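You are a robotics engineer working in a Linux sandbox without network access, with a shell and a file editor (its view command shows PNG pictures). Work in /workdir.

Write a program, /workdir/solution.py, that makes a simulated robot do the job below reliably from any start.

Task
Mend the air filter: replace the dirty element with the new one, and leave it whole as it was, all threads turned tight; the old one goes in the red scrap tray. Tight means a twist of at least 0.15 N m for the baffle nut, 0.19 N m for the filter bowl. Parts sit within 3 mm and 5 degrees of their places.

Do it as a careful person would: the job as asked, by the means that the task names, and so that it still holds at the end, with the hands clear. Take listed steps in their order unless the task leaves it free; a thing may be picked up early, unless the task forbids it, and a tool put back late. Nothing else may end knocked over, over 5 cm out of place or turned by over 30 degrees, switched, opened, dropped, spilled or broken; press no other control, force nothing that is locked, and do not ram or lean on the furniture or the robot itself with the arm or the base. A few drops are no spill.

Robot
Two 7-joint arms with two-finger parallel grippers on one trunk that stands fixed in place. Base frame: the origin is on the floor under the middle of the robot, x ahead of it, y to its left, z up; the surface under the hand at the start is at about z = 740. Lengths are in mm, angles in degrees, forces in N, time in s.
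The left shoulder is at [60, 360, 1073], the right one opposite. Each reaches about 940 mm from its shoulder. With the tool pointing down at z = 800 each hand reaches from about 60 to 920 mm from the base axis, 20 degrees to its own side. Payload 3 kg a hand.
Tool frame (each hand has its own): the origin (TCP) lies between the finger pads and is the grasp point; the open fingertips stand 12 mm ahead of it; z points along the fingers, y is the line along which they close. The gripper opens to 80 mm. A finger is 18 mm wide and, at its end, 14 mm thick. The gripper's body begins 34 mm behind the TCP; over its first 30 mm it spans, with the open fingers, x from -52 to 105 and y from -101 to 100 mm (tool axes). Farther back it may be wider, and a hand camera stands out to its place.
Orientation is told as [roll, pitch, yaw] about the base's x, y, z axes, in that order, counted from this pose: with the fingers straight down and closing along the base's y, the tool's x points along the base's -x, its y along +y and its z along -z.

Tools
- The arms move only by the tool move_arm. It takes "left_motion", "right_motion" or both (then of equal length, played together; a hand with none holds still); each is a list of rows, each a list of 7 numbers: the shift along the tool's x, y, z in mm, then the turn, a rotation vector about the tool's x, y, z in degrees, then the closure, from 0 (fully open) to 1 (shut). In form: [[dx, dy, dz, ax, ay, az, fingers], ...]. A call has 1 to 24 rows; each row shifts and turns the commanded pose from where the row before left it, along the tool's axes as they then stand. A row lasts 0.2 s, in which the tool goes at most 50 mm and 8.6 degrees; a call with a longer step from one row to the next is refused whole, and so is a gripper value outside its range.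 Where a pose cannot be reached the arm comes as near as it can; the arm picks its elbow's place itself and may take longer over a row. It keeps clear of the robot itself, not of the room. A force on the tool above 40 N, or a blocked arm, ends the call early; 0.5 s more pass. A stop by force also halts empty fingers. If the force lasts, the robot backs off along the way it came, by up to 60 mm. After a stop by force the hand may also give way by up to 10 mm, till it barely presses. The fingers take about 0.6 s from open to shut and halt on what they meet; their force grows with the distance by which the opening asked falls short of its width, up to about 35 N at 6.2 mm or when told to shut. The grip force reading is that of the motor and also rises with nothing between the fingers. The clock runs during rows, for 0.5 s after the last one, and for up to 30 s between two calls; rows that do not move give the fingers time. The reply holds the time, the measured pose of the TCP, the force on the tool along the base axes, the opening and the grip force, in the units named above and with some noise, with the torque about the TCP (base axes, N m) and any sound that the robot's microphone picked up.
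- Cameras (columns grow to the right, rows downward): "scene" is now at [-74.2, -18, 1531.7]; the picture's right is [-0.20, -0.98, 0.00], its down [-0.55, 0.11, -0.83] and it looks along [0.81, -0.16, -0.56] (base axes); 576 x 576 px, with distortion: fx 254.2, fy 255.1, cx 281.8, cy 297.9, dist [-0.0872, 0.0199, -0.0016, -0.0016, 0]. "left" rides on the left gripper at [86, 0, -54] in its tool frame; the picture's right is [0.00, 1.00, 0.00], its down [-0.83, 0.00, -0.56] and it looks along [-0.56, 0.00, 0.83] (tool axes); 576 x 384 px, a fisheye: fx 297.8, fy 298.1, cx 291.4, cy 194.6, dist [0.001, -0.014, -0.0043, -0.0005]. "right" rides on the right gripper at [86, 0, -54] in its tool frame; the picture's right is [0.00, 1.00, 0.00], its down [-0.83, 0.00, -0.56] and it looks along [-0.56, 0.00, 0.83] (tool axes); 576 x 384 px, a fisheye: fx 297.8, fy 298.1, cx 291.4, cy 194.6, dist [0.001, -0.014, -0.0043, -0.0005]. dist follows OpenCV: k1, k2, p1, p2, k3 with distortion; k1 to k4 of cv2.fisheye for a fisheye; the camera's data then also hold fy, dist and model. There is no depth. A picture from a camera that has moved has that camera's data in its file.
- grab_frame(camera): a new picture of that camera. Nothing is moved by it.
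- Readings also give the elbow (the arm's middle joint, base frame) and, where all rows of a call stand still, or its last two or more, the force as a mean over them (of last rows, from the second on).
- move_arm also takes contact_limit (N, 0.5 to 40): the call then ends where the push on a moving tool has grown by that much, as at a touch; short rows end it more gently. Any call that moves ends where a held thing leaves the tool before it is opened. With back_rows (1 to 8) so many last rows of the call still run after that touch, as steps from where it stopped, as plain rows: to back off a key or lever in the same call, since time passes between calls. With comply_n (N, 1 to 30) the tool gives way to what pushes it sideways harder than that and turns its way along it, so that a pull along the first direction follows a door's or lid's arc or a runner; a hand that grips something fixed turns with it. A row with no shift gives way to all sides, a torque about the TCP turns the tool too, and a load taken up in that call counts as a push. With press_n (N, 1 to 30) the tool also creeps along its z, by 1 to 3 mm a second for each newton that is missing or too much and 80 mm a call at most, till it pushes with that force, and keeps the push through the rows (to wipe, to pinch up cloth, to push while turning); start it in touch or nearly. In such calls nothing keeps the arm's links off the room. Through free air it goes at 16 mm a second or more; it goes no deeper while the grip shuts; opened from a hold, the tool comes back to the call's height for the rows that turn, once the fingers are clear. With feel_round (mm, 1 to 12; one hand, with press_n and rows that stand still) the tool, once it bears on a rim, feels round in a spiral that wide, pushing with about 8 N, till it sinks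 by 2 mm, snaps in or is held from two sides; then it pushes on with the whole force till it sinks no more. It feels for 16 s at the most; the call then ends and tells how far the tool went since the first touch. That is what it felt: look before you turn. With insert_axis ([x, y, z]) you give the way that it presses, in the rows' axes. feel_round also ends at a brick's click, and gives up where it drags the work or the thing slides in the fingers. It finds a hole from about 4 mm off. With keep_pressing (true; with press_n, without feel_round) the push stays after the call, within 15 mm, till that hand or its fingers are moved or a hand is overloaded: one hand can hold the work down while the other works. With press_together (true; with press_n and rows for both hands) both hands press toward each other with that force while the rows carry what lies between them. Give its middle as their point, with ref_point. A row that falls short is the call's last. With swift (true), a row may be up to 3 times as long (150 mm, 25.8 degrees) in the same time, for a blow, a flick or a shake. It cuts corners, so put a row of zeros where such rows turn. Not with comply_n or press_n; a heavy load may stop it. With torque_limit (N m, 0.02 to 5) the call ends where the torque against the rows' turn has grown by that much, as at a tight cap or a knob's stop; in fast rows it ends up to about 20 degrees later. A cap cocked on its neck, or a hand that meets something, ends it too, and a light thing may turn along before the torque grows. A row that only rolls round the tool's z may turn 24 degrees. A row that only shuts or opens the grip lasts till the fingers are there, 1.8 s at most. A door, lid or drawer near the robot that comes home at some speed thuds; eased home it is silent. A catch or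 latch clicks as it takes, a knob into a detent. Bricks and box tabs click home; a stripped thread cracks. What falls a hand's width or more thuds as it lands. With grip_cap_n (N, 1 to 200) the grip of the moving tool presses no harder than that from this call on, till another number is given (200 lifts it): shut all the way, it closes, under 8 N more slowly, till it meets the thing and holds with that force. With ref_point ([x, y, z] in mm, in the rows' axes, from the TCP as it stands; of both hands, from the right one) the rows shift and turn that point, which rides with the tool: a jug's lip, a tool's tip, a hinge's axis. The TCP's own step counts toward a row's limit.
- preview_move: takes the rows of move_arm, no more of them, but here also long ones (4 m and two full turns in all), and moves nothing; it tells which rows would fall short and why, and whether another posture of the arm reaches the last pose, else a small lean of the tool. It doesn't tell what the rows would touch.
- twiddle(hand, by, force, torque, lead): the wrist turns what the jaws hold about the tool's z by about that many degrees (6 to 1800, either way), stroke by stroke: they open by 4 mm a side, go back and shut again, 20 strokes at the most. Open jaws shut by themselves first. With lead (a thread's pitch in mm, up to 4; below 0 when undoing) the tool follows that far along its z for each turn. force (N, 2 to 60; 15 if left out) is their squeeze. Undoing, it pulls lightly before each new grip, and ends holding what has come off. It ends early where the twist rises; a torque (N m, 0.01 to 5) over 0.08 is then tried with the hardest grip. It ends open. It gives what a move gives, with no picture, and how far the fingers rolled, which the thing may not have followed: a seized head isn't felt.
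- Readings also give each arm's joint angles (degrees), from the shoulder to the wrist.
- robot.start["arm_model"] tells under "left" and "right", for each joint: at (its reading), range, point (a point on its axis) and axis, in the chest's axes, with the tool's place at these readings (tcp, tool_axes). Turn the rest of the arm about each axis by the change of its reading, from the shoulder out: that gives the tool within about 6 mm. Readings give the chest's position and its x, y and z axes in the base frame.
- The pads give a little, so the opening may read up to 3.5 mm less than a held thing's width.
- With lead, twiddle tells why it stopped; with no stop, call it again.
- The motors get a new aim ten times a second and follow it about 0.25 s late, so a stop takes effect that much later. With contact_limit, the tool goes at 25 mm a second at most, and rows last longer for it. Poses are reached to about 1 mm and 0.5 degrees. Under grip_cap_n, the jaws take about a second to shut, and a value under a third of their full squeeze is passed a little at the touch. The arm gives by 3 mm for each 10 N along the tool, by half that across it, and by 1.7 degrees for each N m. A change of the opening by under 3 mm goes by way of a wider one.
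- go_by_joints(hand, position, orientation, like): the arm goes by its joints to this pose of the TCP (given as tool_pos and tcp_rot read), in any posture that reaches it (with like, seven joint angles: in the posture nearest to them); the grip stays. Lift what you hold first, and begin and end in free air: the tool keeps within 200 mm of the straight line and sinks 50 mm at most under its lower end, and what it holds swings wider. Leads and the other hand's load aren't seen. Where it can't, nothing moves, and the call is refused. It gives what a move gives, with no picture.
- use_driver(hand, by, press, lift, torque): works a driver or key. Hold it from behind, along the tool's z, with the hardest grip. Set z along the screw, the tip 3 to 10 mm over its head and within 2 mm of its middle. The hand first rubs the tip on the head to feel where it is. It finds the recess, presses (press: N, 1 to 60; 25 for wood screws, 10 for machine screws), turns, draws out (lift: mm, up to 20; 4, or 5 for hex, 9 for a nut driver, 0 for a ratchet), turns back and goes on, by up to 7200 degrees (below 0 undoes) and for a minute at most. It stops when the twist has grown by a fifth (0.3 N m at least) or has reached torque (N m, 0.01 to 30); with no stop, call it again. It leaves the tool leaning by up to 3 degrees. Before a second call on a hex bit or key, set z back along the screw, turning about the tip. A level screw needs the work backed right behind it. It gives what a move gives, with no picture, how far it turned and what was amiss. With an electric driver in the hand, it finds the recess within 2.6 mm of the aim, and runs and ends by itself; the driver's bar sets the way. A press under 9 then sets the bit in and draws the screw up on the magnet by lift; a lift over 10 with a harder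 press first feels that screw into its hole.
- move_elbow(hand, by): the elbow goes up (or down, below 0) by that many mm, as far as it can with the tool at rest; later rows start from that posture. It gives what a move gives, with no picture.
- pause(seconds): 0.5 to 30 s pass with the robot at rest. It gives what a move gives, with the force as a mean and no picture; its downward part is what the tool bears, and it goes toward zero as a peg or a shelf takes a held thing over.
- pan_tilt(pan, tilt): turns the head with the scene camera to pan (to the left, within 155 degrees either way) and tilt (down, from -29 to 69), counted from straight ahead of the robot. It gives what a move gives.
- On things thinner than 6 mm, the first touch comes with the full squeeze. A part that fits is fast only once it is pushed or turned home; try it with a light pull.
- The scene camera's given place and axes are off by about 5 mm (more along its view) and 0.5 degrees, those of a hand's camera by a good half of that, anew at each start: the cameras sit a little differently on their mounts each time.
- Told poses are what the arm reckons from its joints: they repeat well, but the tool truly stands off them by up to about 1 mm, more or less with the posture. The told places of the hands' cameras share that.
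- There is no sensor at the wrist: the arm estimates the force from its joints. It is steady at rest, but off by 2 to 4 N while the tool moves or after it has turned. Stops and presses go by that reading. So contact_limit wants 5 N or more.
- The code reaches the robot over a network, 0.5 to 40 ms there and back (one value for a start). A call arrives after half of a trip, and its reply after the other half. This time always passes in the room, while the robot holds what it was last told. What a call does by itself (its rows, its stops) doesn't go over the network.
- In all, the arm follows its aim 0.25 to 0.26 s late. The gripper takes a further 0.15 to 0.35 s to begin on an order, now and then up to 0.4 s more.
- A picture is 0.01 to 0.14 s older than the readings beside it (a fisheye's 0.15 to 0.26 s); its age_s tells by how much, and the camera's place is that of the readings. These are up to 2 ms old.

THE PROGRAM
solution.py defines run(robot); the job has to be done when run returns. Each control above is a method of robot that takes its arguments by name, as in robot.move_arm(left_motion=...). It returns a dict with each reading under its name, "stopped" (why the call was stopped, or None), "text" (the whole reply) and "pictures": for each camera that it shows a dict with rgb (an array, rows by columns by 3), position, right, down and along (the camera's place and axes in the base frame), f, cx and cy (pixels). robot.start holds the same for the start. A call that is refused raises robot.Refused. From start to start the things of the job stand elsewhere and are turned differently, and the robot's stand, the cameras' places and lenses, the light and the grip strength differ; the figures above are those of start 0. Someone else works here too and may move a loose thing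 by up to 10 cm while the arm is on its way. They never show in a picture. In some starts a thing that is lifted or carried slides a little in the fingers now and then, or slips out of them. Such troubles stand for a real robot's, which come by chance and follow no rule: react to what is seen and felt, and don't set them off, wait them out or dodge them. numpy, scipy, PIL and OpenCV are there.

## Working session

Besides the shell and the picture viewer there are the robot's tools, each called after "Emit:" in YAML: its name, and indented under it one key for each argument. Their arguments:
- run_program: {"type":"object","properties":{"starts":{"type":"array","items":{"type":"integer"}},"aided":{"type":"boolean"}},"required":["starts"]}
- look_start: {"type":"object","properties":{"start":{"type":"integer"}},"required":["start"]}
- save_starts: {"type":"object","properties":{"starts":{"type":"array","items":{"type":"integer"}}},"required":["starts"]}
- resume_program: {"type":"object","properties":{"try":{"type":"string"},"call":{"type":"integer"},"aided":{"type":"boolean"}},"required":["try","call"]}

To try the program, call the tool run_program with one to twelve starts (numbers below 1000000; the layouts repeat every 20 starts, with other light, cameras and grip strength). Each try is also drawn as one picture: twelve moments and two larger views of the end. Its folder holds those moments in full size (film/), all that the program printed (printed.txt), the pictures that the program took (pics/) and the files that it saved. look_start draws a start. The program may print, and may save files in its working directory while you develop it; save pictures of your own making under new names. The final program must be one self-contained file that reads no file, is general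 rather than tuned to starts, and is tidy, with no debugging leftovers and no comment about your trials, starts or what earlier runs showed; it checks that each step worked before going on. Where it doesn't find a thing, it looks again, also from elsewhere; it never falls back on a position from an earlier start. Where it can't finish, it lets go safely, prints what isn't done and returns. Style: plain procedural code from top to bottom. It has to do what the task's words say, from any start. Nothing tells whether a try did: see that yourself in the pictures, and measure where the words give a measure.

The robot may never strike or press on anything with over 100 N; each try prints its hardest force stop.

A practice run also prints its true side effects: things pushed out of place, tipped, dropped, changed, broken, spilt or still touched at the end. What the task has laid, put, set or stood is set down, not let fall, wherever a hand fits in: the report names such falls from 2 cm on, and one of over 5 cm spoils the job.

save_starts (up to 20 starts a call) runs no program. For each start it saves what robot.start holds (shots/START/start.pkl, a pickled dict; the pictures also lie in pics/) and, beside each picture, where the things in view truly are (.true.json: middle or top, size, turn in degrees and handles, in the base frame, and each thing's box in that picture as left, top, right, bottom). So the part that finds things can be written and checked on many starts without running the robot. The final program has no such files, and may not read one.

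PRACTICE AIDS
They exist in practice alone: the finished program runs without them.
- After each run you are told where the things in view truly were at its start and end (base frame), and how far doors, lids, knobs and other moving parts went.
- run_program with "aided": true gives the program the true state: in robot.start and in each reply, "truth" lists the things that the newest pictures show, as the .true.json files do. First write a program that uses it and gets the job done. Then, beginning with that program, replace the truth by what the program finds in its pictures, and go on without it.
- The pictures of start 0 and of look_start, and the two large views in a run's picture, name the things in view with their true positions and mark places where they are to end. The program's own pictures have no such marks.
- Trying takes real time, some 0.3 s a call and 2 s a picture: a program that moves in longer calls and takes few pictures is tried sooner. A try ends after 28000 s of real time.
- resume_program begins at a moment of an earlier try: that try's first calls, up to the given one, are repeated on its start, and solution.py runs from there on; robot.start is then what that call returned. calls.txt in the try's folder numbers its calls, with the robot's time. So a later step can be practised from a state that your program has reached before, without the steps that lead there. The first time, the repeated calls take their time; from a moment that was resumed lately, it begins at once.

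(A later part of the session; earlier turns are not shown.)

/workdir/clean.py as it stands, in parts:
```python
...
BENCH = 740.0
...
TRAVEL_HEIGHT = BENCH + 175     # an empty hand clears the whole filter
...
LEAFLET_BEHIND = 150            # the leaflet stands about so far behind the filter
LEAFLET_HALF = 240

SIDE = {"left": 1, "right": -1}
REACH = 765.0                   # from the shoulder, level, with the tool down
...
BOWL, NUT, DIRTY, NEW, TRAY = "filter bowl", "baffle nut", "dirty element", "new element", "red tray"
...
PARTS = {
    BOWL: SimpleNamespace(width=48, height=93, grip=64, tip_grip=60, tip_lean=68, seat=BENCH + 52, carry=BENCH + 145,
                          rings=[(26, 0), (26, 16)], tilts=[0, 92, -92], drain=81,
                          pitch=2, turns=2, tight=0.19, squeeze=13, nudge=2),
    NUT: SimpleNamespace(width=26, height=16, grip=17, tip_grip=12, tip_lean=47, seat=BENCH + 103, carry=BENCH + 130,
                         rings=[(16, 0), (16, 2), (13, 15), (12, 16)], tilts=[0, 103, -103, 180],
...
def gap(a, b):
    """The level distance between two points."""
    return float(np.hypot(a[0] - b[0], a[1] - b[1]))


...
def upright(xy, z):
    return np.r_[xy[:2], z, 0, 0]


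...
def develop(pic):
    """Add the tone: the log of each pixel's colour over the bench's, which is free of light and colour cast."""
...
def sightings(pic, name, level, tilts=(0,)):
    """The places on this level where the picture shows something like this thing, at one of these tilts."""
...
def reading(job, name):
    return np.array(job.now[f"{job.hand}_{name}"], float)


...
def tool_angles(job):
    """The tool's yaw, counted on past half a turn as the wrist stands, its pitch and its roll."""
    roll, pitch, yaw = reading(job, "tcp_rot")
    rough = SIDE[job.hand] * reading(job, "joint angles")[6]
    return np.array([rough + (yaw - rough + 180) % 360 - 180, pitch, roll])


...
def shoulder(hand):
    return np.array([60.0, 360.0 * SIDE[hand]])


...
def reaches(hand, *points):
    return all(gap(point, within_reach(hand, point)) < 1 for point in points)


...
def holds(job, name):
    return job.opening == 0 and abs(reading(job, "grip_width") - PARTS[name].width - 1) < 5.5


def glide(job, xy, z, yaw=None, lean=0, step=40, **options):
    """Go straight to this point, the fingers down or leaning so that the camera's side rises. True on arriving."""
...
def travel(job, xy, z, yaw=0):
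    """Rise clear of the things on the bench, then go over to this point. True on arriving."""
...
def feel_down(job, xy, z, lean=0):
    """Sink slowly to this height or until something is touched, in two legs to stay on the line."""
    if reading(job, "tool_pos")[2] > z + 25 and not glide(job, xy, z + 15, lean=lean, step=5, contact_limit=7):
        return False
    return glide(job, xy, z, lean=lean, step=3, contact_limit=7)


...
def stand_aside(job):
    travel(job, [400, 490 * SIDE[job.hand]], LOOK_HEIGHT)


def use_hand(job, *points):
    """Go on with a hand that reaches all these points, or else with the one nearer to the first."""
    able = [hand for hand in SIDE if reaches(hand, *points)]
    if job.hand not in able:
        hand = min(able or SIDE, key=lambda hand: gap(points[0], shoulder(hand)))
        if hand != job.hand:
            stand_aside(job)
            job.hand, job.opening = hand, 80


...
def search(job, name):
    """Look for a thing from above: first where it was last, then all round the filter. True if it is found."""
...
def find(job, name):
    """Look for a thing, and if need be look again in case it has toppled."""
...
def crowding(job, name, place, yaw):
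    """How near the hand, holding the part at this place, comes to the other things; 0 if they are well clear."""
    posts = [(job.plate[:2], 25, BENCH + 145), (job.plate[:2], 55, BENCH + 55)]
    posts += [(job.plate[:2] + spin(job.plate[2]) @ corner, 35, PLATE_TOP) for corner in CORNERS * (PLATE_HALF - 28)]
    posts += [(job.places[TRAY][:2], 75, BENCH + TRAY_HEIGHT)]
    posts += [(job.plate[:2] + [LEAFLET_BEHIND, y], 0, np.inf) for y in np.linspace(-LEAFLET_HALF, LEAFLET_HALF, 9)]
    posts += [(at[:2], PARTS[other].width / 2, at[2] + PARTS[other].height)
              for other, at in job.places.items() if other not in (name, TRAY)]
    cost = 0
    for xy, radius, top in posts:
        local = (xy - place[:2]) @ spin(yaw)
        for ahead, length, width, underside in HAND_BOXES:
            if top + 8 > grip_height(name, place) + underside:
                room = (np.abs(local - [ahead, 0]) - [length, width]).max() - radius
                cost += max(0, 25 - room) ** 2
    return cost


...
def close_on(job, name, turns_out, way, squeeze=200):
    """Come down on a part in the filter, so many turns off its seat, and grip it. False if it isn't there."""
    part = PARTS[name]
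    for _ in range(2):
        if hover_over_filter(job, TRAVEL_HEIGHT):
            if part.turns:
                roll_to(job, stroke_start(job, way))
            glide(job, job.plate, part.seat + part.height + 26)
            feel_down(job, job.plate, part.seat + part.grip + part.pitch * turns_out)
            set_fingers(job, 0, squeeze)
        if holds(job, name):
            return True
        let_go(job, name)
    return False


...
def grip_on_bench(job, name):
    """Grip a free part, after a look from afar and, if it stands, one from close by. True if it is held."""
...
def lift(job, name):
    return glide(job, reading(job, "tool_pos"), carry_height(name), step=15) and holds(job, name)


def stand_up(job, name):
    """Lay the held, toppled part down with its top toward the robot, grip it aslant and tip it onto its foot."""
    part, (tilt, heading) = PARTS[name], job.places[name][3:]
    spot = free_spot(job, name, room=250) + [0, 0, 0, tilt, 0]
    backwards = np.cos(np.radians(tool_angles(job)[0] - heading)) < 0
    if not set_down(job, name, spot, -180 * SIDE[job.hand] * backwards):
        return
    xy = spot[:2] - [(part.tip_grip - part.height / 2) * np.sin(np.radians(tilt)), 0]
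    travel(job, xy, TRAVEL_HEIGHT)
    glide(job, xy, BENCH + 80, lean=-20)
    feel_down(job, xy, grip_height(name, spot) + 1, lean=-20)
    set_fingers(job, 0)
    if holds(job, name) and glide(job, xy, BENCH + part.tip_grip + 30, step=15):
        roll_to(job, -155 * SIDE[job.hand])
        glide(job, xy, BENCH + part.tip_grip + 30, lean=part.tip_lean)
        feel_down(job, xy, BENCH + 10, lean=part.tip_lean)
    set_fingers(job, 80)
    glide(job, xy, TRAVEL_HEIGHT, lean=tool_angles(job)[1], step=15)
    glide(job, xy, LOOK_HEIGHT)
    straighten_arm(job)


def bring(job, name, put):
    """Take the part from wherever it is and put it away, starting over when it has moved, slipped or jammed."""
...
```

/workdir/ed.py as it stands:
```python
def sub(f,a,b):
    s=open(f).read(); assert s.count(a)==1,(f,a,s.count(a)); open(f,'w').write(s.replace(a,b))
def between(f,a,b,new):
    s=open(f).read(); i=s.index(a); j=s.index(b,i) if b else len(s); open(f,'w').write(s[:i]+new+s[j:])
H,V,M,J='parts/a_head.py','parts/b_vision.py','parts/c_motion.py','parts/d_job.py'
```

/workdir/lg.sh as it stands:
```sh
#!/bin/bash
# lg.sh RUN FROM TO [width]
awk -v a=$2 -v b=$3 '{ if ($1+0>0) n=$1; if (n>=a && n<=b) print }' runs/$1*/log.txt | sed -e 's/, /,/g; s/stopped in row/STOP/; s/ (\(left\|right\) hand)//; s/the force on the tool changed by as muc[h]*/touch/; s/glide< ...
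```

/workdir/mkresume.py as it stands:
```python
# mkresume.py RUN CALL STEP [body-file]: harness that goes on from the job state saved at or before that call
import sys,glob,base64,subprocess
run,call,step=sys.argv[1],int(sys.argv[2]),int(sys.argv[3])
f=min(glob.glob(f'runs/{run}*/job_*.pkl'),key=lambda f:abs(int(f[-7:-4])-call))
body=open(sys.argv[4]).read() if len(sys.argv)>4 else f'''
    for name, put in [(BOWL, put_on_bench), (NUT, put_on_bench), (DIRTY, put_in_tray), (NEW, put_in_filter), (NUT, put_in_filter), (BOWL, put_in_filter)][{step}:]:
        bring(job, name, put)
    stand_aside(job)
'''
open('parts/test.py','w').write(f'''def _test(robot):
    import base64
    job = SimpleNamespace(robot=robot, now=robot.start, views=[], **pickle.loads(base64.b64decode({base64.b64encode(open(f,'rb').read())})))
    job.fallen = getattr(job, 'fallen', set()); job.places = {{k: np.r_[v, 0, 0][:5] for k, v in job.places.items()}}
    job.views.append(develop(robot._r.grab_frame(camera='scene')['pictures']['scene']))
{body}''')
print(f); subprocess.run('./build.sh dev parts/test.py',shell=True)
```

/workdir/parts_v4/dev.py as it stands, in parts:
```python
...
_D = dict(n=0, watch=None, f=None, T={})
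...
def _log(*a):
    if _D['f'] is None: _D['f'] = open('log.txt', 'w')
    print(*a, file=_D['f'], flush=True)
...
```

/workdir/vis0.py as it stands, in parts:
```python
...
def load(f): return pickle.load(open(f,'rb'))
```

```bash
cd /workdir && ./lg.sh 042_start101 220 276 230; ./lg.sh 042_start109 46 58 200
```

```text
220 317.7 l roll_to<travel<gob [652.7,61.0,929.2] [-0.3,0.2,0.5] F [-0.9,2.9,-0.1] Tz 0.03 w 56.0 j7 30.6 ('new',600,409,758,-154,0) (653,60,-90) 
221 320.8 l travel<gob [605.4,404.7,915.7] [0.0,0.0,-0.4] F [-1.5,0.9,0.6] Tz -0.01 w 56.0 j7 -4.9 ('new',600,409,758,-154,0) (653,60,-90) 
223 pic look<gob [653.7  60.2   0.1] [601.5 405.8 740.    0.  161.6]
224 324.1 l gob [601.0,407.6,821.8] [0.0,0.1,-0.4] F [-0.8,0.0,0.5] Tz -0.04 w 56.0 j7 -3.9 ('new',600,409,758,-154,0) (653,60,-90) 
226 pic look<gob [653.7  60.2   0.1] [601.5 405.8 740.    0.  161.6]
227 326.5 l gob [599.7,410.3,810.7] [0.0,0.1,0.1] F [0.2,-0.5,-0.2] Tz -0.02 w 56.0 j7 -3.7 ('new',600,409,758,-154,0) (653,60,-90) 
228 328.2 l feel_down<gob [598.7,409.4,783.3] [0.0,0.1,0.0] F [-0.7,2.1,1.1] Tz -0.01 w 56.0 j7 -3.4 ('new',600,409,758,-154,0) (653,60,-90) 
229 330.3 l feel_down<gob [599.3,408.5,770.1] [0.1,-0.3,0.0] F [-0.1,-3.5,1.9] Tz 0.0 w 55.8 j7 -3.1 ('new',600,409,758,-154,0) (653,60,-90) ['STOP 6: touch']
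230 331.6 l fing<let_go [599.2,409.6,770.1] [0.5,-0.4,0.0] F [1.0,-1.1,-0.2] Tz -0.04 w 52.2 j7 -2.8 ('new',600,409,758,-154,0) (653,60,-90) 
231 333.3 l let_go [599.3,409.8,914.4] [-0.5,0.1,0.0] F [-0.5,-1.1,-1.5] Tz 0.0 w 52.2 j7 -5.2 ('new',600,409,758,-154,0) (653,60,-90) 
232 334.6 l travel<lfa [578.8,364.8,1029.8] [0.0,0.1,0.0] F [0.3,-0.6,-1.2] Tz 0.19 w 52.2 j7 -0.6 ('new',600,409,758,-154,0) (653,60,-90) 
234 pic look<lfa<search<find [653.7  60.2   0.1] [599.3 409.7 740.    0.    6.8]
235 336.8 l travel<lfa [580.5,454.8,1030.5] [-0.2,0.1,0.0] F [-0.4,0.0,-0.3] Tz -0.02 w 52.2 j7 -10.5 ('new',600,409,758,-154,0)  
237 pic look<lfa<search<find [653.7  60.2   0.1] [599.3 409.7 740.    0.    6.8]
238 340.4 l travel<gob [600.0,409.7,915.4] [0.2,0.0,-40.3] F [0.0,-1.8,0.3] Tz 0.01 w 56.3 j7 -44.5 ('new',600,409,758,-154,0) (653,60,-90) 
240 pic look<gob [653.7  60.2   0.1] [600.  409.6 740.    0.    9. ]
241 342.8 l gob [600.3,409.9,820.9] [0.2,0.0,-40.1] F [0.0,-1.8,1.1] Tz 0.05 w 56.3 j7 -43.4 ('new',600,409,758,-154,0) (653,60,-90) 
243 pic look<gob [653.7  60.2   0.1] [600.  409.6 740.    0.    9. ]
244 345.0 l gob [599.4,410.0,810.3] [-0.5,0.0,-40.1] F [1.9,-0.8,1.2] Tz 0.03 w 56.3 j7 -43.9 ('new',600,409,758,-154,0) (653,60,-90) 
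245 346.7 l feel_down<gob [599.7,410.0,783.1] [0.4,0.1,-40.1] F [-0.3,0.9,-1.8] Tz -0.02 w 56.3 j7 -42.8 ('new',600,409,758,-154,0) (653,60,-90) 
246 348.4 l feel_down<gob [599.7,409.7,768.8] [0.0,-0.3,-40.1] F [0.7,-1.6,0.9] Tz 0.04 w 56.3 j7 -43.2 ('new',600,409,758,-154,0) (653,60,-90) 
247 349.7 l fing<gob [599.5,409.7,768.4] [-0.2,0.0,-40.1] F [0.3,-1.9,0.1] Tz 0.1 w 25.2 j7 -43.2 ('new',599,409,758,-154,0) (653,60,-90) 
248 352.0 l lift [599.7,409.9,898.2] [-0.2,0.0,-40.1] F [0.3,-2.3,2.5] Tz -0.03 w 25.2 j7 -44.5 ('new',600,409,888,-154,0) (653,60,-90) 
249 356.2 l travel<hover [654.3,60.8,897.5] [0.1,-0.1,0.1] F [-0.4,-1.6,-1.3] Tz -0.07 w 0.0 j7 29.5 ('new',516,194,753,176,90) (653,60,-90) 
251 pic look<hover<pif [653.7  60.2   0.1] [599.6 410.  740.    0.   -2.5]
252 358.3 l fing<let_go [654.2,61.0,897.7] [0.0,-0.1,0.0] F [-0.6,-1.5,-0.9] Tz -0.08 w 51.6 j7 29.3 ('new',130,169,57,3,90) (653,60,-90) ['heard: thud']
253 359.0 l let_go [654.0,61.2,914.6] [0.0,-0.1,0.0] F [-0.2,-1.1,1.1] Tz -0.08 w 51.6 j7 29.2 ('new',129,168,59,3,90) (653,60,-90) 
254 360.3 l travel<hover [653.1,59.7,915.0] [0.0,-0.2,0.0] F [-1.5,-1.0,1.2] Tz -0.02 w 55.5 j7 29.4 ('new',129,168,59,3,90) (653,60,-90) 
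256 pic look<hover<close_on<gif [653.8  60.2   0.1] [653.8  60.2 807.    0.    0. ]
257 362.2 l close_on<gif [653.3,60.4,870.1] [0.0,0.0,0.0] F [-1.8,-1.2,1.2] Tz 0.01 w 55.5 j7 29.6 ('new',129,168,59,3,90) (653,60,-90) 
258 363.7 l feel_down<close_on [654.0,59.6,849.3] [0.1,0.1,0.0] F [0.4,0.3,0.0] Tz 0.04 w 55.5 j7 29.7 ('new',129,168,59,3,90) (653,60,-90) 
259 365.3 l feel_down<close_on [653.3,60.7,834.7] [0.1,0.2,0.0] F [-0.3,1.2,0.0] Tz 0.03 w 55.5 j7 29.8 ('new',129,168,59,3,90) (653,60,-90) 
260 366.8 l fing<close_on<gif [653.3,60.4,834.8] [0.0,0.1,0.0] F [-2.3,1.2,1.0] Tz 0.08 w 8.2 j7 29.8 ('new',129,168,59,3,90) (653,60,-90) 
261 368.4 l fing<let_go<close_on [653.3,60.8,834.9] [0.0,0.2,0.0] F [-0.8,1.6,-2.0] Tz 0.05 w 52.4 j7 29.7 ('new',129,168,59,3,90) (653,60,-90) 
262 369.7 l let_go<close_on [653.2,61.3,915.6] [-0.1,-0.1,0.0] F [1.6,0.3,-1.2] Tz -0.11 w 52.4 j7 29.1 ('new',129,168,59,3,90) (653,60,-90) 
263 370.4 l travel<hover [653.7,59.3,914.5] [-0.1,0.0,0.0] F [1.4,0.3,-1.2] Tz 0.06 w 52.4 j7 29.3 ('new',129,168,59,3,90) (653,60,-90) 
265 pic look<hover<close_on<gif [653.4  60.2   0. ] [653.8  60.2 807.    0.    0. ]
266 372.4 l close_on<gif [653.1,60.5,869.8] [-0.1,0.0,0.0] F [0.1,-0.8,0.6] Tz 0.04 w 52.4 j7 29.5 ('new',129,168,59,3,90) (653,60,-90) 
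267 373.7 l feel_down<close_on [653.8,60.2,849.3] [0.4,0.0,0.0] F [0.5,1.1,0.5] Tz -0.07 w 52.4 j7 30.0 ('new',129,168,59,3,90) (653,60,-90) 
268 375.2 l feel_down<close_on [653.9,60.5,834.9] [-0.1,-0.1,0.0] F [-0.6,0.7,-1.0] Tz 0.13 w 52.4 j7 29.7 ('new',129,168,59,3,90) (653,60,-90) 
269 376.6 l fing<close_on<gif [653.8,60.0,834.9] [-0.1,-0.1,0.0] F [1.1,-3.8,-1.9] Tz 0.1 w 8.2 j7 29.8 ('new',129,168,59,3,90) (653,60,-90) 
270 378.2 l fing<let_go<close_on [653.9,60.2,834.7] [0.0,-0.1,0.0] F [0.0,0.3,-1.4] Tz 0.14 w 51.6 j7 29.8 ('new',129,168,59,3,90) (653,60,-90) 
271 379.5 l let_go<close_on [653.6,61.2,914.9] [0.0,-0.1,0.0] F [0.1,-0.7,-1.2] Tz -0.13 w 51.6 j7 29.2 ('new',129,168,59,3,90) (653,60,-90) 
272 380.2 l fing<let_go [653.5,60.8,915.0] [0.0,-0.1,0.0] F [0.5,-0.9,-0.8] Tz -0.14 w 51.6 j7 29.2 ('new',129,168,59,3,90) (653,60,-90) 
273 380.9 l let_go [653.7,60.7,915.2] [-0.1,0.3,0.0] F [0.3,-1.2,-0.7] Tz -0.12 w 51.6 j7 29.0 ('new',129,168,59,3,90) (653,60,-90) 
274 382.2 l travel<lfa [633.5,15.5,1029.8] [0.0,-0.1,0.1] F [1.1,2.2,-0.9] Tz 0.01 w 51.6 j7 33.1 ('new',129,168,59,3,90) (653,60,-90) 
276 pic look<lfa<search<find [653.7  60.2   0.2] [653.8  60.2 807.    0.    0. ]
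46 56.2 r regrip<unscrew [602.5,-89.0,858.5] [0.2,0.1,-44.9] F [-0.6,0.2,0.7] Tz 0.03 w 64.3 j7 73.4 ('fil',603,-90,841,14,0) (603,-90,-90) 
47 57.8 r fing<regrip<unscrew [602.4,-89.1,858.5] [0.1,0.1,-44.9] F [-0.2,0.5,-0.7] Tz 0.01 w 47.8 j7 73.4 ('fil',603,-90,841,14,0) (603,-90,-90) 
48 60.7 r turn_part<unscrew<gif [603.9,-89.5,859.8] [0.2,0.2,-173.3] F [3.9,1.3,0.5] Tz -0.54 w 47.8 j7 -136.1 ('fil',603,-90,843,-115,0) (603,-90,-90) 
49 61.9 r fing<regrip<unscrew [602.8,-89.5,859.8] [0.2,0.2,-173.3] F [1.9,2.3,0.2] Tz -0.64 w 63.6 j7 -136.1 ('fil',603,-90,843,-115,0) (603,-90,-90) 
50 64.4 r roll_to<regrip<unscrew [603.0,-88.9,859.4] [-0.2,0.0,-45.1] F [0.7,-0.8,1.0] Tz -0.05 w 63.6 j7 73.2 ('fil',603,-90,843,-115,0) (603,-90,-90) 
51 65.1 r regrip<unscrew [603.2,-89.0,859.6] [-0.2,0.0,-44.6] F [-1.0,-2.6,-0.5] Tz -0.1 w 63.6 j7 72.7 ('fil',603,-90,843,-115,0) (603,-90,-90) 
52 66.7 r fing<regrip<unscrew [602.8,-89.0,859.9] [0.0,0.2,-44.6] F [-0.3,-0.5,-0.4] Tz -0.02 w 47.3 j7 72.5 ('fil',603,-90,843,-115,0) (603,-90,-90) 
53 68.0 r draw_off<gif [602.8,-89.0,859.9] [0.0,0.2,-44.6] F [0.7,0.1,-8.9] Tz -0.06 w 47.3 j7 72.5 ('fil',603,-90,843,-115,0) (603,-90,-90) 
54 69.2 r draw_off<gif [602.6,-89.3,859.9] [0.0,0.2,-29.5] F [-1.7,1.2,-8.4] Tz -0.26 w 47.3 j7 58.6 ('fil',603,-90,843,-100,0) (603,-90,-90) 
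55 70.3 r draw_off<gif [602.6,-88.7,863.7] [0.1,-0.1,-14.4] F [-0.1,0.5,-1.1] Tz -0.24 w 47.3 j7 45.0 ('fil',603,-89,846,-84,0) (603,-90,-90) 
56 71.6 r comes_free<draw_off<gif [603.2,-89.1,871.3] [0.2,0.0,-14.5] F [-1.2,0.8,-0.3] Tz 0.03 w 48.7 j7 44.8 ('fil',603,-90,843,-81,0) (603,-90,-90) 
   MOVED baffle nut [603.0,-90.0,851.0] [599.0,-92.0,851.0]
   MOVED dirty element [603.0,-90.0,825.0] [599.0,-92.0,825.0]
   MOVED filter head [603.0,-90.0,795.0] [599.0,-92.0,795.0]
57 73.3 r lift [602.2,-89.7,949.0] [0.1,0.0,-14.5] F [-0.5,-1.4,-1.5] Tz -0.02 w 47.3 j7 43.6 ('fil',602,-90,920,-81,0) (599,-92,-91) 
58 75.5 r travel<set_down [444.2,-88.8,948.4] [-0.3,-0.2,0.0] F [0.4,-1.1,-0.9] Tz -0.08 w 47.3 j7 35.0 ('fil',444,-89,920,-67,1) (599,-92,-91) 
```

```bash
cd /workdir && python - <<'EOF'
import glob,json,numpy as np,cv2
import clean as S
from PIL import Image
fs=sorted(glob.glob('runs/041_start101/pics/*_left.png'))
C={int(l.split()[0]):l.split()[1] for l in open('runs/041_start101/calls.txt')}
for f in fs:
    n=int(f.split('/')[-1][:3])
    if 180<n<400:
        j=json.load(open(f[:-3]+'json')); 
        if n<186 and 0: print(j)
        pic=S.develop(dict(j,rgb=np.array(Image.open(f).convert('RGB'))))
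        s=S.sightings(pic,S.NEW,740,[0,90])
        print(n,C.get(n-1),np.round(j['position']).astype(int),[np.round(a[[0,1,3,4]]).astype(int).tolist() for a in s])
print([ (k,v) for k,v in ((int(l.split()[0]),l.split()[1:]) for l in open('runs/041_start101/calls.txt')) if 'go_by' in v[-1]])
EOF
```

```text
200 283.4 [ 567   60 1084] [[603, 403, 0, 3], [634, 240, 0, 0], [882, 186, 0, 7], [730, -247, 90, 8]]
203 288.9 [566  59 984] [[631, 232, 0, 3]]
208 295.4 [652 147 984] [[886, 170, 0, 196], [497, -300, 90, 57]]
212 305.0 [739  62 984] [[600, 404, 0, -16], [650, 236, 0, 26]]
216 310.4 [517 406 969] [[601, 409, 0, 9], [623, 283, 0, 80]]
219 315.4 [515 406 875] [[600, 409, 0, 52], [784, 159, 0, -19], [813, 550, 0, 147]]
231 337.0 [ 535  102 1085] [[630, 244, 0, 105], [888, 178, 0, -1], [926, 118, 0, 12], [708, 207, 90, 165]]
235 344.6 [ 533  191 1084] [[888, 161, 0, 3], [708, 208, 90, 163]]
238 346.9 [626 235 969] [[708, 208, 90, 165]]
274 399.9 [ 273  157 1083] [[603, 250, 0, 25], [345, 95, 90, 75]]
277 403.3 [ 274  245 1084] [[345, 96, 90, 75]]
282 409.7 [320  13 969] [[782, 143, 0, -6], [594, 227, 0, 5], [346, 97, 90, 74]]
312 452.3 [ 273  156 1083] [[363, 201, 90, 2]]
315 458.0 [ 274  244 1084] [[363, 201, 90, 0]]
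318 462.8 [275 202 970] [[587, 252, 0, 44], [362, 201, 90, 3]]
347 507.4 [ 274  155 1084] [[603, 249, 0, 2], [384, 215, 90, 16]]
350 510.1 [ 274  244 1084] [[383, 216, 90, 19], [701, 138, 90, 158]]
353 513.8 [300 189 970] [[769, 175, 0, 10], [591, 251, 0, 6], [383, 216, 90, 21], [776, 49, 90, 112]]
385 581.6 [ 274  154 1084] [[370, 192, 0, -1]]
388 585.8 [ 274  245 1084] [[369, 194, 0, 21]]
391 591.7 [282 194 970] [[370, 193, 0, 19], [588, 251, 0, -8]]
395 599.6 [282 194 874] [[368, 194, 0, 156], [531, -52, 90, 125]]
[(232, ['342.7', 's', 'go_by_joints']), (267, ['393.8', 's', 'go_by_joints']), (300, ['441.6', 's', 'go_by_joints']), (336, ['497.3', 's', 'go_by_joints'])]
```

```bash
cd /workdir && cat > body.txt <<'EOF'
    job.hand = 'left'; job.opening = 80; job.fallen.add(NEW)
    job.places[NEW] = upright(reading(job, 'tool_pos'), BENCH)
    find(job, NEW)
    bring(job, NEW, put_in_filter)
EOF
python mkresume.py 042_start101 250 3 body.txt
```

```text
runs/042_start101/job_250.pkl
```

Emit:
resume_program:
  try: "041_start101"
  call: 267
  aided: true

```text
start 101: the program ran to its end; ended at 483 s after 62 calls; force stops 0; side effects: none; picture: runs/043_start101/film.png
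truly, at the start (base frame, mm): new element middle [600.0, 409.0, 758.0], turned -154.0 degrees; baffle nut middle [653.0, 60.0, 851.0], turned -90.0 degrees; filter bowl middle [653.0, 60.0, 839.0], turned -90.0 degrees; dirty element middle [653.0, 60.0, 825.0], turned -90.0 degrees; red scrap tray top [665.0, -178.0, 745.0], turned -123.0 degrees; white spares tray middle [638.0, 262.0, 747.0], turned -64.0 degrees; red scrap tray middle [665.0, -178.0, 752.0], turned -123.0 degrees; filter head middle [653.0, 60.0, 795.0], turned -90.0 degrees; orange t-shirt middle [652.0, 591.0, 780.0], its own corners (two of the hem, then the upper outer ends) [[696.0, 532.0, 745.0], [648.0, 568.0, 745.0], [659.0, 690.0, 745.0], [735.0, 552.0, 745.0]], the middle of its top edge [645.0, 616.0, 801.0], 17% lying open; shirt basket middle [650.0, 595.0, 765.0], turned -90.0 degrees
truly, at the end (base frame, mm): new element middle [653.0, 61.0, 825.0], turned 138.0 degrees; baffle nut middle [513.0, -100.0, 748.0], turned -101.0 degrees; filter bowl middle [494.0, 60.0, 786.0], turned -73.0 degrees; dirty element middle [665.0, -177.0, 763.0], turned -89.0 degrees; red scrap tray top [665.0, -178.0, 745.0], turned -123.0 degrees; filter head middle [653.0, 60.0, 795.0], turned -90.0 degrees; leaflet middle [887.0, 37.0, 873.0], turned -84.0 degrees; white spares tray middle [638.0, 263.0, 747.0], turned -64.0 degrees; red scrap tray middle [665.0, -178.0, 752.0], turned -123.0 degrees; blue t-shirt middle [652.0, -469.0, 780.0], its own corners (two of the hem, then the upper outer ends) [[696.0, -528.0, 745.0], [648.0, -492.0, 745.0], [659.0, -370.0, 745.0], [735.0, -508.0, 745.0]], the middle of its top edge [645.0, -444.0, 801.0], 17% lying open; shirt basket middle [650.0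, -465.0, 765.0], turned -90.0 degrees
Looking where the new element has got to.
```

```bash
cd /workdir && ./lg.sh 043 10 36 200; sed -n '246,268p;282,301p' runs/041_start101/calls.txt | awk '{printf "%s:%s ",$1,$2}'
```

```text
10 402.5 l gob [361.2,202.2,810.6] [0.1,-0.3,2.4] F [0.9,-1.3,-1.3] Tz -0.1 w 56.0 j7 46.4 ('new',360,200,753,-90,90) (653,60,-90) 
11 404.8 l feel_down<gob [360.1,201.2,769.7] [0.1,0.2,2.5] F [-2.9,1.6,-1.4] Tz -0.1 w 56.0 j7 66.0 ('new',360,200,753,-90,90) (653,60,-90) 
12 406.3 l feel_down<gob [361.3,201.4,755.2] [0.1,0.3,2.5] F [1.8,-1.4,1.5] Tz 0.05 w 56.0 j7 70.9 ('new',360,200,753,-90,90) (653,60,-90) 
13 407.4 l fing<gob [361.4,201.4,755.3] [0.1,0.2,2.5] F [1.6,-1.7,1.4] Tz 0.07 w 24.8 j7 70.9 ('new',360,202,753,-87,90) (653,60,-90) 
14 410.0 l lift [360.9,201.6,898.7] [-0.2,-0.1,2.4] F [1.5,-1.2,-0.2] Tz -0.29 w 24.8 j7 10.7 ('new',359,202,897,-87,90) (653,60,-90) 
15 412.1 l travel<set_down [514.4,200.3,897.7] [0.0,-0.4,0.2] F [1.8,-0.5,0.7] Tz -0.03 w 24.8 j7 26.8 ('new',513,200,896,-90,90) (653,60,-90) 
16 413.2 l set_down<stand_up [512.1,200.3,800.1] [0.0,0.0,0.2] F [2.7,-2.7,1.6] Tz 0.14 w 24.8 j7 43.1 ('new',511,200,798,-90,90) (653,60,-90) 
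17 415.3 l feel_down<set_down [513.7,200.3,764.5] [0.0,0.1,0.2] F [-2.0,2.2,0.7] Tz -0.17 w 24.8 j7 47.1 ('new',512,200,762,-89,90) (653,60,-90) 
18 417.0 l feel_down<set_down [515.0,200.7,754.8] [0.0,0.1,0.2] F [0.5,0.4,-0.8] Tz 0.09 w 24.8 j7 47.9 ('new',514,200,753,-89,90) (653,60,-90) ['STOP 6: touch']
19 418.1 l fing<let_go<set_down [514.0,200.7,755.0] [0.0,0.1,0.2] F [0.5,0.4,-1.5] Tz 0.16 w 51.7 j7 48.0 ('new',513,213,753,-90,90) (653,60,-90) 
20 420.0 l let_go<set_down [514.3,200.7,915.0] [-0.1,0.1,0.2] F [1.2,-2.4,-1.4] Tz 0.1 w 51.7 j7 23.7 ('new',512,214,753,-90,90) (653,60,-90) 
21 420.7 l travel<stand_up [501.6,200.0,914.9] [0.0,0.0,0.2] F [1.7,-1.5,-0.5] Tz 0.0 w 51.7 j7 22.3 ('new',512,214,753,-90,90) (653,60,-90) 
22 422.1 l stand_up [500.2,200.2,820.4] [0.1,-20.0,-0.2] F [0.4,-2.5,-0.1] Tz 0.1 w 51.7 j7 95.0 ('new',512,214,753,-90,90) (653,60,-90) 
   MOVED new element [512.0,214.0,753.0] [513.0,208.0,753.0]
23 424.6 l feel_down<stand_up [501.2,200.2,771.0] [0.2,-19.8,-0.2] F [-0.2,1.2,-0.8] Tz 0.22 w 51.7 j7 112.3 ('new',513,208,753,-90,90) (653,60,-90) 
24 426.3 l feel_down<stand_up [501.2,199.6,756.1] [-0.3,-20.3,-0.1] F [0.3,-0.1,2.0] Tz -0.2 w 51.7 j7 117.1 ('new',513,207,753,-90,90) (653,60,-90) 
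25 428.1 l fing<stand_up [501.2,199.7,756.0] [-0.3,-20.3,-0.1] F [0.1,0.9,1.8] Tz -0.23 w 24.9 j7 117.1 ('new',513,200,753,-90,90) (653,60,-90) 
26 429.4 l stand_up [500.5,200.5,800.6] [-0.1,0.1,-0.3] F [-0.5,0.0,-0.6] Tz -0.41 w 24.9 j7 47.9 ('new',511,200,794,-95,111) (653,60,-90) 
27 431.6 l roll_to<stand_up [501.0,200.6,800.7] [-0.2,-0.1,-154.2] F [1.5,-1.3,-0.3] Tz -0.44 w 24.9 j7 -90.9 ('new',491,196,794,112,111) (653,60,-90) 
28 433.5 l stand_up [500.1,200.9,801.0] [0.3,55.3,-154.8] F [3.9,-0.7,1.4] Tz -0.13 w 24.9 j7 -25.8 ('new',499,200,788,103,166) (653,60,-90) 
29 435.6 l feel_down<stand_up [500.5,200.0,773.4] [-0.2,54.6,-155.1] F [-2.0,2.0,1.5] Tz -0.35 w 24.9 j7 -25.0 ('new',499,199,761,104,165) (653,60,-90) ['STOP 8: touch']
30 436.9 l fing<stand_up [500.4,200.0,773.3] [-0.2,54.6,-154.6] F [-1.9,1.7,1.4] Tz -0.32 w 80.0 j7 -24.9 ('new',491,198,758,99,180) (653,60,-90) 
31 439.4 l stand_up [500.1,200.4,915.2] [-0.1,54.6,-155.0] F [-0.3,0.2,0.1] Tz -0.2 w 80.0 j7 -36.2 ('new',491,198,758,99,180) (653,60,-90) 
32 441.5 l stand_up [500.8,198.9,1030.6] [0.2,0.2,-154.7] F [-4.8,0.1,-1.4] Tz -0.11 w 80.0 j7 -138.5 ('new',491,198,758,99,180) (653,60,-90) 
33 443.5 l roll_to<straighten_arm<stand_up [500.9,199.4,1030.4] [0.0,-0.2,0.2] F [-6.2,0.6,-0.4] Tz 0.05 w 80.0 j7 12.9 ('new',491,198,758,99,180) (653,60,-90) 
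34 444.3 l straighten_arm<stand_up [501.1,199.3,1030.3] [0.0,-0.2,-0.2] F [-6.4,1.3,-0.7] Tz -0.02 w 80.0 j7 12.6 ('new',491,198,758,99,180) (653,60,-90) 
35 445.4 l fing<let_go [501.1,199.3,1030.3] [0.0,-0.2,-0.2] F [-6.3,1.3,-0.9] Tz -0.02 w 52.0 j7 12.6 ('new',491,198,758,99,180) (653,60,-90) 
36 446.9 l let_go [499.8,198.6,915.0] [0.1,0.2,0.0] F [-5.5,0.3,-1.1] Tz -0.06 w 52.0 j7 21.5 ('new',491,198,758,99,180) (653,60,-90) 
246:357.4 247:358.9 248:360.5 249:363.0 250:364.3 251:366.1 252:367.6 253:369.7 254:371.2 255:372.4 256:374.4 257:375.1 258:376.8 259:379.3 260:381.0 261:382.6 262:383.7 263:385.3 264:387.6 265:388.7 266:389.4 267:393.8 268:394.9 282:411.4 283:413.9 284:414.8 285:416.0 286:418.1 287:419.7 288:420.6 289:422.5 290:423.2 291:425.1 292:427.6 293:429.3 294:430.9 295:432.2 296:433.5 297:435.8 298:436.9 299:437.6 300:441.6 301:442.7 
```

```bash
cd /workdir && cat > body.txt <<'EOF'
    job.hand = 'left'; job.opening = 80; job.fallen.add(NEW); _D['cut'] = 200
    globals()['free_spot'] = lambda job, name, room=0: upright([393.7, 200.2], BENCH)
    job.places[NEW] = upright(reading(job, 'tool_pos'), BENCH)
    find(job, NEW); job.opening = 56
    grip_on_bench(job, NEW); lift(job, NEW)
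    p = play
    def pl(job, *a, **k):
        r = p(job, *a, **k); _log('     J', reading(job, 'joint angles').round().astype(int).tolist(), reading(job, 'elbow').round()); return r
    globals()['play'] = pl
    stand_up(job, NEW)
    print(robot._r.start.get('arm_model') and [j['range'] for j in robot._r.start['arm_model']['left']['joints']])
EOF
python mkresume.py 042_start101 250 3 body.txt; python - <<'EOF'
import pickle
s=pickle.load(open('/workdir/shots/0/start.pkl','rb')); print(s['arm_model']['left'])
EOF
```

```text
runs/042_start101/job_250.pkl
{'at': [18.7, -0.62, 4.76, 114.97, 0.04, 65.62, 23.47], 'range': [[-164.0, 164.0], [-99.0, 99.0], [-164.0, 164.0], [6.0, 174.0], [-164.0, 164.0], [-33.0, 179.0], [-209.0, 119.0]], 'point': [[60.0, 360.0, 0.0], [60.0, 360.0, 0.0], [56.7, 361.1, 316.0], [132.4, 328.3, 316.9], [484.6, 175.5, 233.7], [484.6, 175.5, 233.7], [565.3, 140.5, 126.7]], 'axis': [[0.0, 0.0, -1.0], [0.3207, 0.9472, 0.0], [0.0103, -0.0035, -0.9999], [0.3982, 0.9173, 0.0009], [-0.8358, 0.3624, 0.4124], [0.3979, 0.9174, 0.0003], [-0.0005, -0.0001, 1.0]], 'slides': [False, False, False, False, False, False, False], 'tcp': [565.4, 140.5, 26.7], 'tool_axes': [[-1.0, -0.0005, -0.0005], [-0.0005, 1.0, 0.0001], [0.0005, 0.0001, -1.0]]}
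```

Emit:
resume_program:
  try: "041_start101"
  call: 267
  aided: true

```text
start 101: the program crashed; ended at 440 s after 32 calls; force stops 0; side effects: none; picture: runs/044_start101/film.png
truly, at the start (base frame, mm): new element middle [600.0, 409.0, 758.0], turned -154.0 degrees; baffle nut middle [653.0, 60.0, 851.0], turned -90.0 degrees; filter bowl middle [653.0, 60.0, 839.0], turned -90.0 degrees; dirty element middle [653.0, 60.0, 825.0], turned -90.0 degrees; red scrap tray top [665.0, -178.0, 745.0], turned -123.0 degrees; white spares tray middle [638.0, 262.0, 747.0], turned -64.0 degrees; red scrap tray middle [665.0, -178.0, 752.0], turned -123.0 degrees; filter head middle [653.0, 60.0, 795.0], turned -90.0 degrees; orange t-shirt middle [652.0, 591.0, 780.0], its own corners (two of the hem, then the upper outer ends) [[696.0, 532.0, 745.0], [648.0, 568.0, 745.0], [659.0, 690.0, 745.0], [735.0, 552.0, 745.0]], the middle of its top edge [645.0, 616.0, 801.0], 17% lying open; shirt basket middle [650.0, 595.0, 765.0], turned -90.0 degrees
truly, at the end (base frame, mm): new element middle [345.0, 207.0, 753.0], turned -91.0 degrees; baffle nut middle [513.0, -100.0, 748.0], turned -101.0 degrees; filter bowl middle [494.0, 60.0, 786.0], turned -73.0 degrees; dirty element middle [665.0, -177.0, 763.0], turned -89.0 degrees; red scrap tray top [665.0, -178.0, 745.0], turned -123.0 degrees; blue t-shirt middle [652.0, -469.0, 780.0], its own corners (two of the hem, then the upper outer ends) [[696.0, -528.0, 745.0], [648.0, -492.0, 745.0], [659.0, -370.0, 745.0], [735.0, -508.0, 745.0]], the middle of its top edge [645.0, -444.0, 801.0], 17% lying open; shirt basket middle [650.0, -465.0, 765.0], turned -90.0 degrees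; white spares tray middle [638.0, 263.0, 747.0], turned -64.0 degrees; filter head middle [653.0, 60.0, 795.0], turned -90.0 degrees
Traceback (most recent call last):
  File "solution.py", line 968, in run
    (globals().get('_test') or _run)(_Spy(robot))
    ~~~~~~~~~~~~~~~~~~~~~~~~~~~~~~~~^^^^^^^^^^^^^
  File "solution.py", line 984, in _test
    print(robot._r.start.get('arm_model') and [j['range'] for j in robot._r.start['arm_model']['left']['joints']])
                                                                   ~~~~~~~~~~~~~~~~~~~~~~~~~~~~~~~~~~~^^^^^^^^^^
KeyError: 'joints'
```

```bash
cd /workdir && ./lg.sh 044 15 36 330 | sed 's/(653,60,-90)//; s/F \[[^]]*\] Tz [^ ]*//' | paste - -
```

```text
15 412.0 l pl<travel [394.3,200.4,898.7] [-0.1,-0.4,0.1]  w 24.8 j7 10.4 ('new',396,200,897,-90,89)  	     J [-17,-15,47,161,22,31,10] [  51.  295. 1393.]
16 413.3 l pl<set_down [393.4,200.6,799.5] [0.1,-0.1,0.2]  w 24.8 j7 51.7 ('new',396,200,798,-90,89)  	     J [-18,13,35,158,-36,13,52] [ 205.  357. 1365.]
17 415.4 l pl<feel_down [393.1,199.9,764.4] [0.1,0.0,0.2]  w 24.8 j7 63.6 ('new',395,200,763,-90,89)  	     J [-6,20,21,155,-51,9,64] [ 245.  351. 1342.]
18 417.0 l pl<feel_down [393.4,199.8,754.8] [0.1,-0.1,0.2]  w 24.8 j7 66.3 ('new',396,200,753,-90,89)  ["STOP 6: touch as was asked; the commanded pose now lies on the row's line,as far along as the tool got"]	     J [-4,22,18,154,-54,8,66] [ 255.  347. 1335.]
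19 418.1 l pl<fing<let_go [393.5,199.8,754.8] [0.1,0.4,0.2]  w 51.8 j7 65.0 ('new',396,200,753,-90,90)  	     J [-5,23,19,154,-52,9,65] [ 255.  349. 1335.]
20 420.1 l pl<let_go [392.5,200.4,914.7] [-0.1,-0.2,0.1]  w 51.8 j7 5.8 ('new',396,200,753,-90,90)  	     J [-21,-21,52,160,28,36,6] [  22.  277. 1386.]
21 420.8 l pl<travel [381.4,199.7,915.5] [0.0,-0.2,0.1]  w 51.8 j7 5.4 ('new',396,200,753,-90,90)  	     J [-18,-23,51,162,30,37,5] [   9.  276. 1384.]
22 422.6 l pl<stand_up [380.4,200.1,820.2] [-0.2,-19.6,0.2]  w 51.8 j7 38.1 ('new',396,200,753,-90,90)  	     J [-92,-14,126,171,-2,-16,38] [ 132.  238. 1367.]
23 425.1 l pl<feel_down [380.7,200.4,771.0] [-0.2,-20.0,0.2]  w 51.8 j7 49.1 ('new',396,200,753,-90,90)  	     J [-109,-28,142,167,-11,-27,49] [ 177.  182. 1321.]
24 426.8 l pl<feel_down [380.0,200.3,756.6] [0.3,-20.0,0.0]  w 51.8 j7 50.8 ('new',396,200,753,-90,90)  	     J [-111,-32,144,166,-11,-29,51] [ 185.  167. 1305.]
25 428.6 l pl<fing<stand_up [380.1,200.3,756.7] [0.3,-20.0,0.0]  w 24.9 j7 50.8 ('new',396,200,753,-90,90)  	     J [-111,-32,144,166,-11,-29,51] [ 185.  167. 1305.]
26 429.9 l pl<stand_up [379.8,200.3,786.7] [0.1,-6.6,0.0]  w 24.8 j7 51.3 ('new',395,200,780,-89,104)  ['left hand out of reach,approached as far as the arm can: row 3 (row 3: joint 3 at its end (1 is at the shoulder); short by 14.0 mm and 6.0 degrees)']	     J [-142,-13,163,164,-29,-2,51] [ 191.  286. 1363.]
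27 431.2 l pl<fing<stand_up [380.3,200.0,786.7] [0.1,-6.6,0.0]  w 80.0 j7 51.2 ('new',345,207,753,-91,90)  	     J [-142,-13,163,163,-29,-2,51] [ 191.  286. 1363.]
28 433.5 l pl<stand_up [381.7,200.2,915.4] [0.1,-6.6,0.0]  w 80.0 j7 52.2 ('new',345,207,753,-91,90)  	     J [-118,22,139,165,-35,30,52] [  80.  439. 1389.]
29 434.7 l pl<stand_up [379.7,200.5,1030.2] [0.0,0.0,-0.1]  w 80.0 j7 46.5 ('new',345,207,753,-91,90)  	     J [-116,38,144,155,-25,60,46] [  40.  510. 1362.]
30 435.4 l pl<roll_to<straighten_arm [380.2,200.3,1030.2] [0.0,0.1,-0.1]  w 80.0 j7 46.5 ('new',345,207,753,-91,90)  	     J [-116,38,144,154,-25,60,46] [  40.  510. 1363.]
31 439.5 l straighten_arm<stand_up [380.1,200.4,1030.2] [0.0,-0.2,0.1]  w 80.0 j7 9.3 ('new',345,207,753,-91,90)  	
```

```bash
cd /workdir && cat > slips.py <<'EOF'
import glob,re,numpy as np,sys
for d in sorted(glob.glob('runs/0*')):
    if int(d[5:8])<int(sys.argv[1]): continue
    try: L=[l for l in open(d+'/log.txt').read().split('\n') if re.search(r" w \S+ j7",l)]
    except: continue
    R=[]
    for l in L:
        w=l.split(); p=re.search(r"\('(...)', (-?\d+), (-?\d+), (\d+), (-?\d+), (\d+)",l); h=re.search(r"\((\d+), (-?\d+), (-?\d+)\)",l)
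        R.append((int(w[0]),float(w[1]),w[3],np.array(eval(re.search(r"\[[^]]*\]",l)[0])),float(re.search(r" w (\S+)",l)[1]),p,h))
    for i in range(1,len(R)-3):
        if R[i][4]<3 and R[i-1][4]>15 and 'set_fingers' not in R[i][2]:
            g=max([k for k in range(i) if 'set_fingers' in R[k][2] or 'comes_free' in R[k][2]] or [0])
            p=R[i+3][5] or R[i][5]; h=R[g][6]
            if p and h:
                H=np.array([int(h[1]),int(h[2]),740])
                print(d[5:],R[i][0],R[i][2][:26],p[1],'from',(R[g][3]-H).astype(int),'noticed',(R[i][3]-H).astype(int),'dt',round(R[i][1]-R[g][1],1),'rest',np.array([int(p[k]) for k in (2,3,4)])-H,'tilt',p[6])
EOF
python slips.py 0
```

```text
015_start0 138 glide<travel<look_from_abo dir from [ 0  0 95] noticed [ -47 -196  290] dt 24.7 rest [ -49 -217   23] tilt 0
015_start0 159 glide<lift dir from [ -49 -217   32] noticed [ -49 -217  114] dt 1.9 rest [ -51 -220   23] tilt 0
015_start0 245 glide<lift dir from [-244 -181   28] noticed [-244 -180  118] dt 2.0 rest [-242 -174   18] tilt 0
017_start20 49 glide<lift fil from [ -1  -1 127] noticed [  0   0 199] dt 2.2 rest [  0   0 103] tilt 0
020_start39 120 glide<travel<put_in_tray dir from [ 0  0 94] noticed [ -32 -274  163] dt 3.8 rest [ -24 -123   13] tilt 90
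027_start44 109 glide<lift new from [-236 -116   27] noticed [-237 -117  130] dt 2.2 rest [-240  -76   13] tilt 90
028_start39 86 glide<travel<hover_over_fi new from [-117  245   28] noticed [-74 154 157] dt 4.2 rest [-75 321  13] tilt 90
029_start35 160 glide<lift baf from [-242   60   18] noticed [-242   59  148] dt 2.3 rest [-225   72    8] tilt 0
032_start0 141 glide<lift new from [-31 178  28] noticed [-30 178 157] dt 2.3 rest [-32 176  18] tilt 0
032_start35 120 glide<travel<put_in_tray dir from [ 0  0 95] noticed [ -16 -225  159] dt 4.7 rest [  13 -168   18] tilt 0
032_start39 51 glide<lift fil from [  0   0 127] noticed [  0   0 208] dt 2.2 rest [  0   0 103] tilt 0
032_start49 108 glide<feel_down<set_down baf from [ -1   0 135] noticed [-139 -100   28] dt 9.3 rest [-134 -100    8] tilt 0
032_start49 150 glide<feel_down<set_down baf from [-190  -90   17] noticed [-140  -99   28] dt 6.8 rest [-136  -99    8] tilt 0
032_start49 188 glide<travel<set_down dir from [ 0  0 95] noticed [  -7 -244  157] dt 6.4 rest [  -8 -245   23] tilt 0
039_start70 156 glide<lift new from [-154  156   28] noticed [-154  156  158] dt 2.3 rest [-170  191   13] tilt 90
039_start70 173 roll_to<travel<set_down new from [-170  193   14] noticed [-170  193  157] dt 5.2 rest [-177  185   13] tilt 90
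039_start74 131 glide<travel<put_in_tray dir from [ 0  0 95] noticed [ -34 -175  157] dt 4.1 rest [ -34 -120   13] tilt 90
042_start101 58 glide<travel<set_down fil from [  0   0 131] noticed [-158    0  208] dt 4.3 rest [-101   61   25] tilt 92
042_start101 249 glide<travel<hover_over_fi new from [-53 349  28] noticed [  1   0 157] dt 6.5 rest [-524  108 -681] tilt 90
```

```bash
cd /workdir && cat > /tmp/e.py <<'EOF'
from ed import *
between(M,'def use_hand(job',None,'''def switch_to(job, hand):
    if hand != job.hand:
        stand_aside(job)
        job.hand, job.opening = hand, 80


def use_hand(job, *points):
    """Go on with a hand that reaches all these points, or else with the one nearer to the first."""
    able = [hand for hand in SIDE if reaches(hand, *points)]
    if job.hand not in able:
        switch_to(job, min(able or SIDE, key=lambda hand: gap(points[0], shoulder(hand))))


''')
sub(J,'''    """Lay the held, toppled part down with its top toward the robot, grip it aslant and tip it onto its foot."""
''','''    """Lay the held, toppled part down with its top toward the robot, grip it aslant and tip it onto its foot.

    The arm that is farther away does the tipping: close to its shoulder, a hand can't lean freely.
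    """
''')
sub(J,'''    travel(job, xy, TRAVEL_HEIGHT)
    glide(job, xy, BENCH + 80, lean=-20)
''','''    switch_to(job, max(SIDE, key=lambda hand: gap(spot, shoulder(hand))))
    job.opening = 80
    travel(job, xy, TRAVEL_HEIGHT)
    glide(job, xy, BENCH + 80, lean=-20)
''')
sub(J,'''        feel_down(job, xy, BENCH + 10, lean=part.tip_lean)
''','''    if holds(job, name):
        feel_down(job, xy, BENCH + 10, lean=tool_angles(job)[1])
''')
sub(H,'''LEAFLET_HALF = 240
''','''LEAFLET_HALF = 240
BASKETS_ASIDE = 430             # the baskets begin about so far to either side of the filter
''')
sub(J,'''    posts += [(at[:2], PARTS[other].width / 2''','''    posts += [(job.plate[:2] + [x, side * BASKETS_ASIDE], 0, BENCH + 80) for x in range(-120, 121, 60) for side in (-1, 1)]
    posts += [(at[:2], PARTS[other].width / 2''')
EOF
PYTHONPATH=. python /tmp/e.py; python - <<'EOF'
import json,glob
for f in glob.glob('/workdir/shots/1/pics/*.true.json'):
    t=json.load(open(f)); t=t.get('things',t) if isinstance(t,dict) else t
    for x in t:
        if 'basket' in x['name'] or 'orange' in x['name']: print({k:x[k] for k in x if k in('name','centre','size','yaw','foot_top_z')})
EOF
cat > body.txt <<'EOF'
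    job.hand = 'left'; job.opening = 56
    J = lambda: reading(job, 'joint angles').round().astype(int).tolist()
    for x, y, yaw in [(380, 360, 0), (350, 300, -90), (330, 360, 40), (310, 360, -120), (310, 460, 0), (320, 100, 0)]:
        a = travel(job, [x, y], TRAVEL_HEIGHT, yaw); b = glide(job, [x, y], 810); c = feel_down(job, [x, y], 756); j = J()
        d = glide(job, [x, y], 898, step=15); e = travel(job, job.plate, 915)
        print(x, y, yaw, *map(int, (a, b, c, d, e)), j, J())
EOF
python mkresume.py 042_start101 250 3 body.txt
```

```text
{'name': 'orange t-shirt', 'centre': [652.0, 591.0, 780.0]}
{'name': 'shirt basket', 'centre': [650.0, 595.0, 765.0], 'size': [270.0, 225.0, 50.0], 'yaw': -90.0, 'foot_top_z': [740.0, 790.0]}
{'name': 'shirt basket', 'centre': [650.0, -465.0, 765.0], 'size': [270.0, 225.0, 50.0], 'yaw': -90.0, 'foot_top_z': [740.0, 790.0]}
{'name': 'orange t-shirt', 'centre': [652.0, 591.0, 780.0]}
{'name': 'shirt basket', 'centre': [650.0, 595.0, 765.0], 'size': [270.0, 225.0, 50.0], 'yaw': -90.0, 'foot_top_z': [740.0, 790.0]}
{'name': 'shirt basket', 'centre': [650.0, -465.0, 765.0], 'size': [270.0, 225.0, 50.0], 'yaw': -90.0, 'foot_top_z': [740.0, 790.0]}
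{'name': 'orange t-shirt', 'centre': [652.0, 591.0, 780.0]}
{'name': 'shirt basket', 'centre': [650.0, 595.0, 765.0], 'size': [270.0, 225.0, 50.0], 'yaw': -90.0, 'foot_top_z': [740.0, 790.0]}
{'name': 'shirt basket', 'centre': [650.0, -465.0, 765.0], 'size': [270.0, 225.0, 50.0], 'yaw': -90.0, 'foot_top_z': [740.0, 790.0]}
runs/042_start101/job_250.pkl
```

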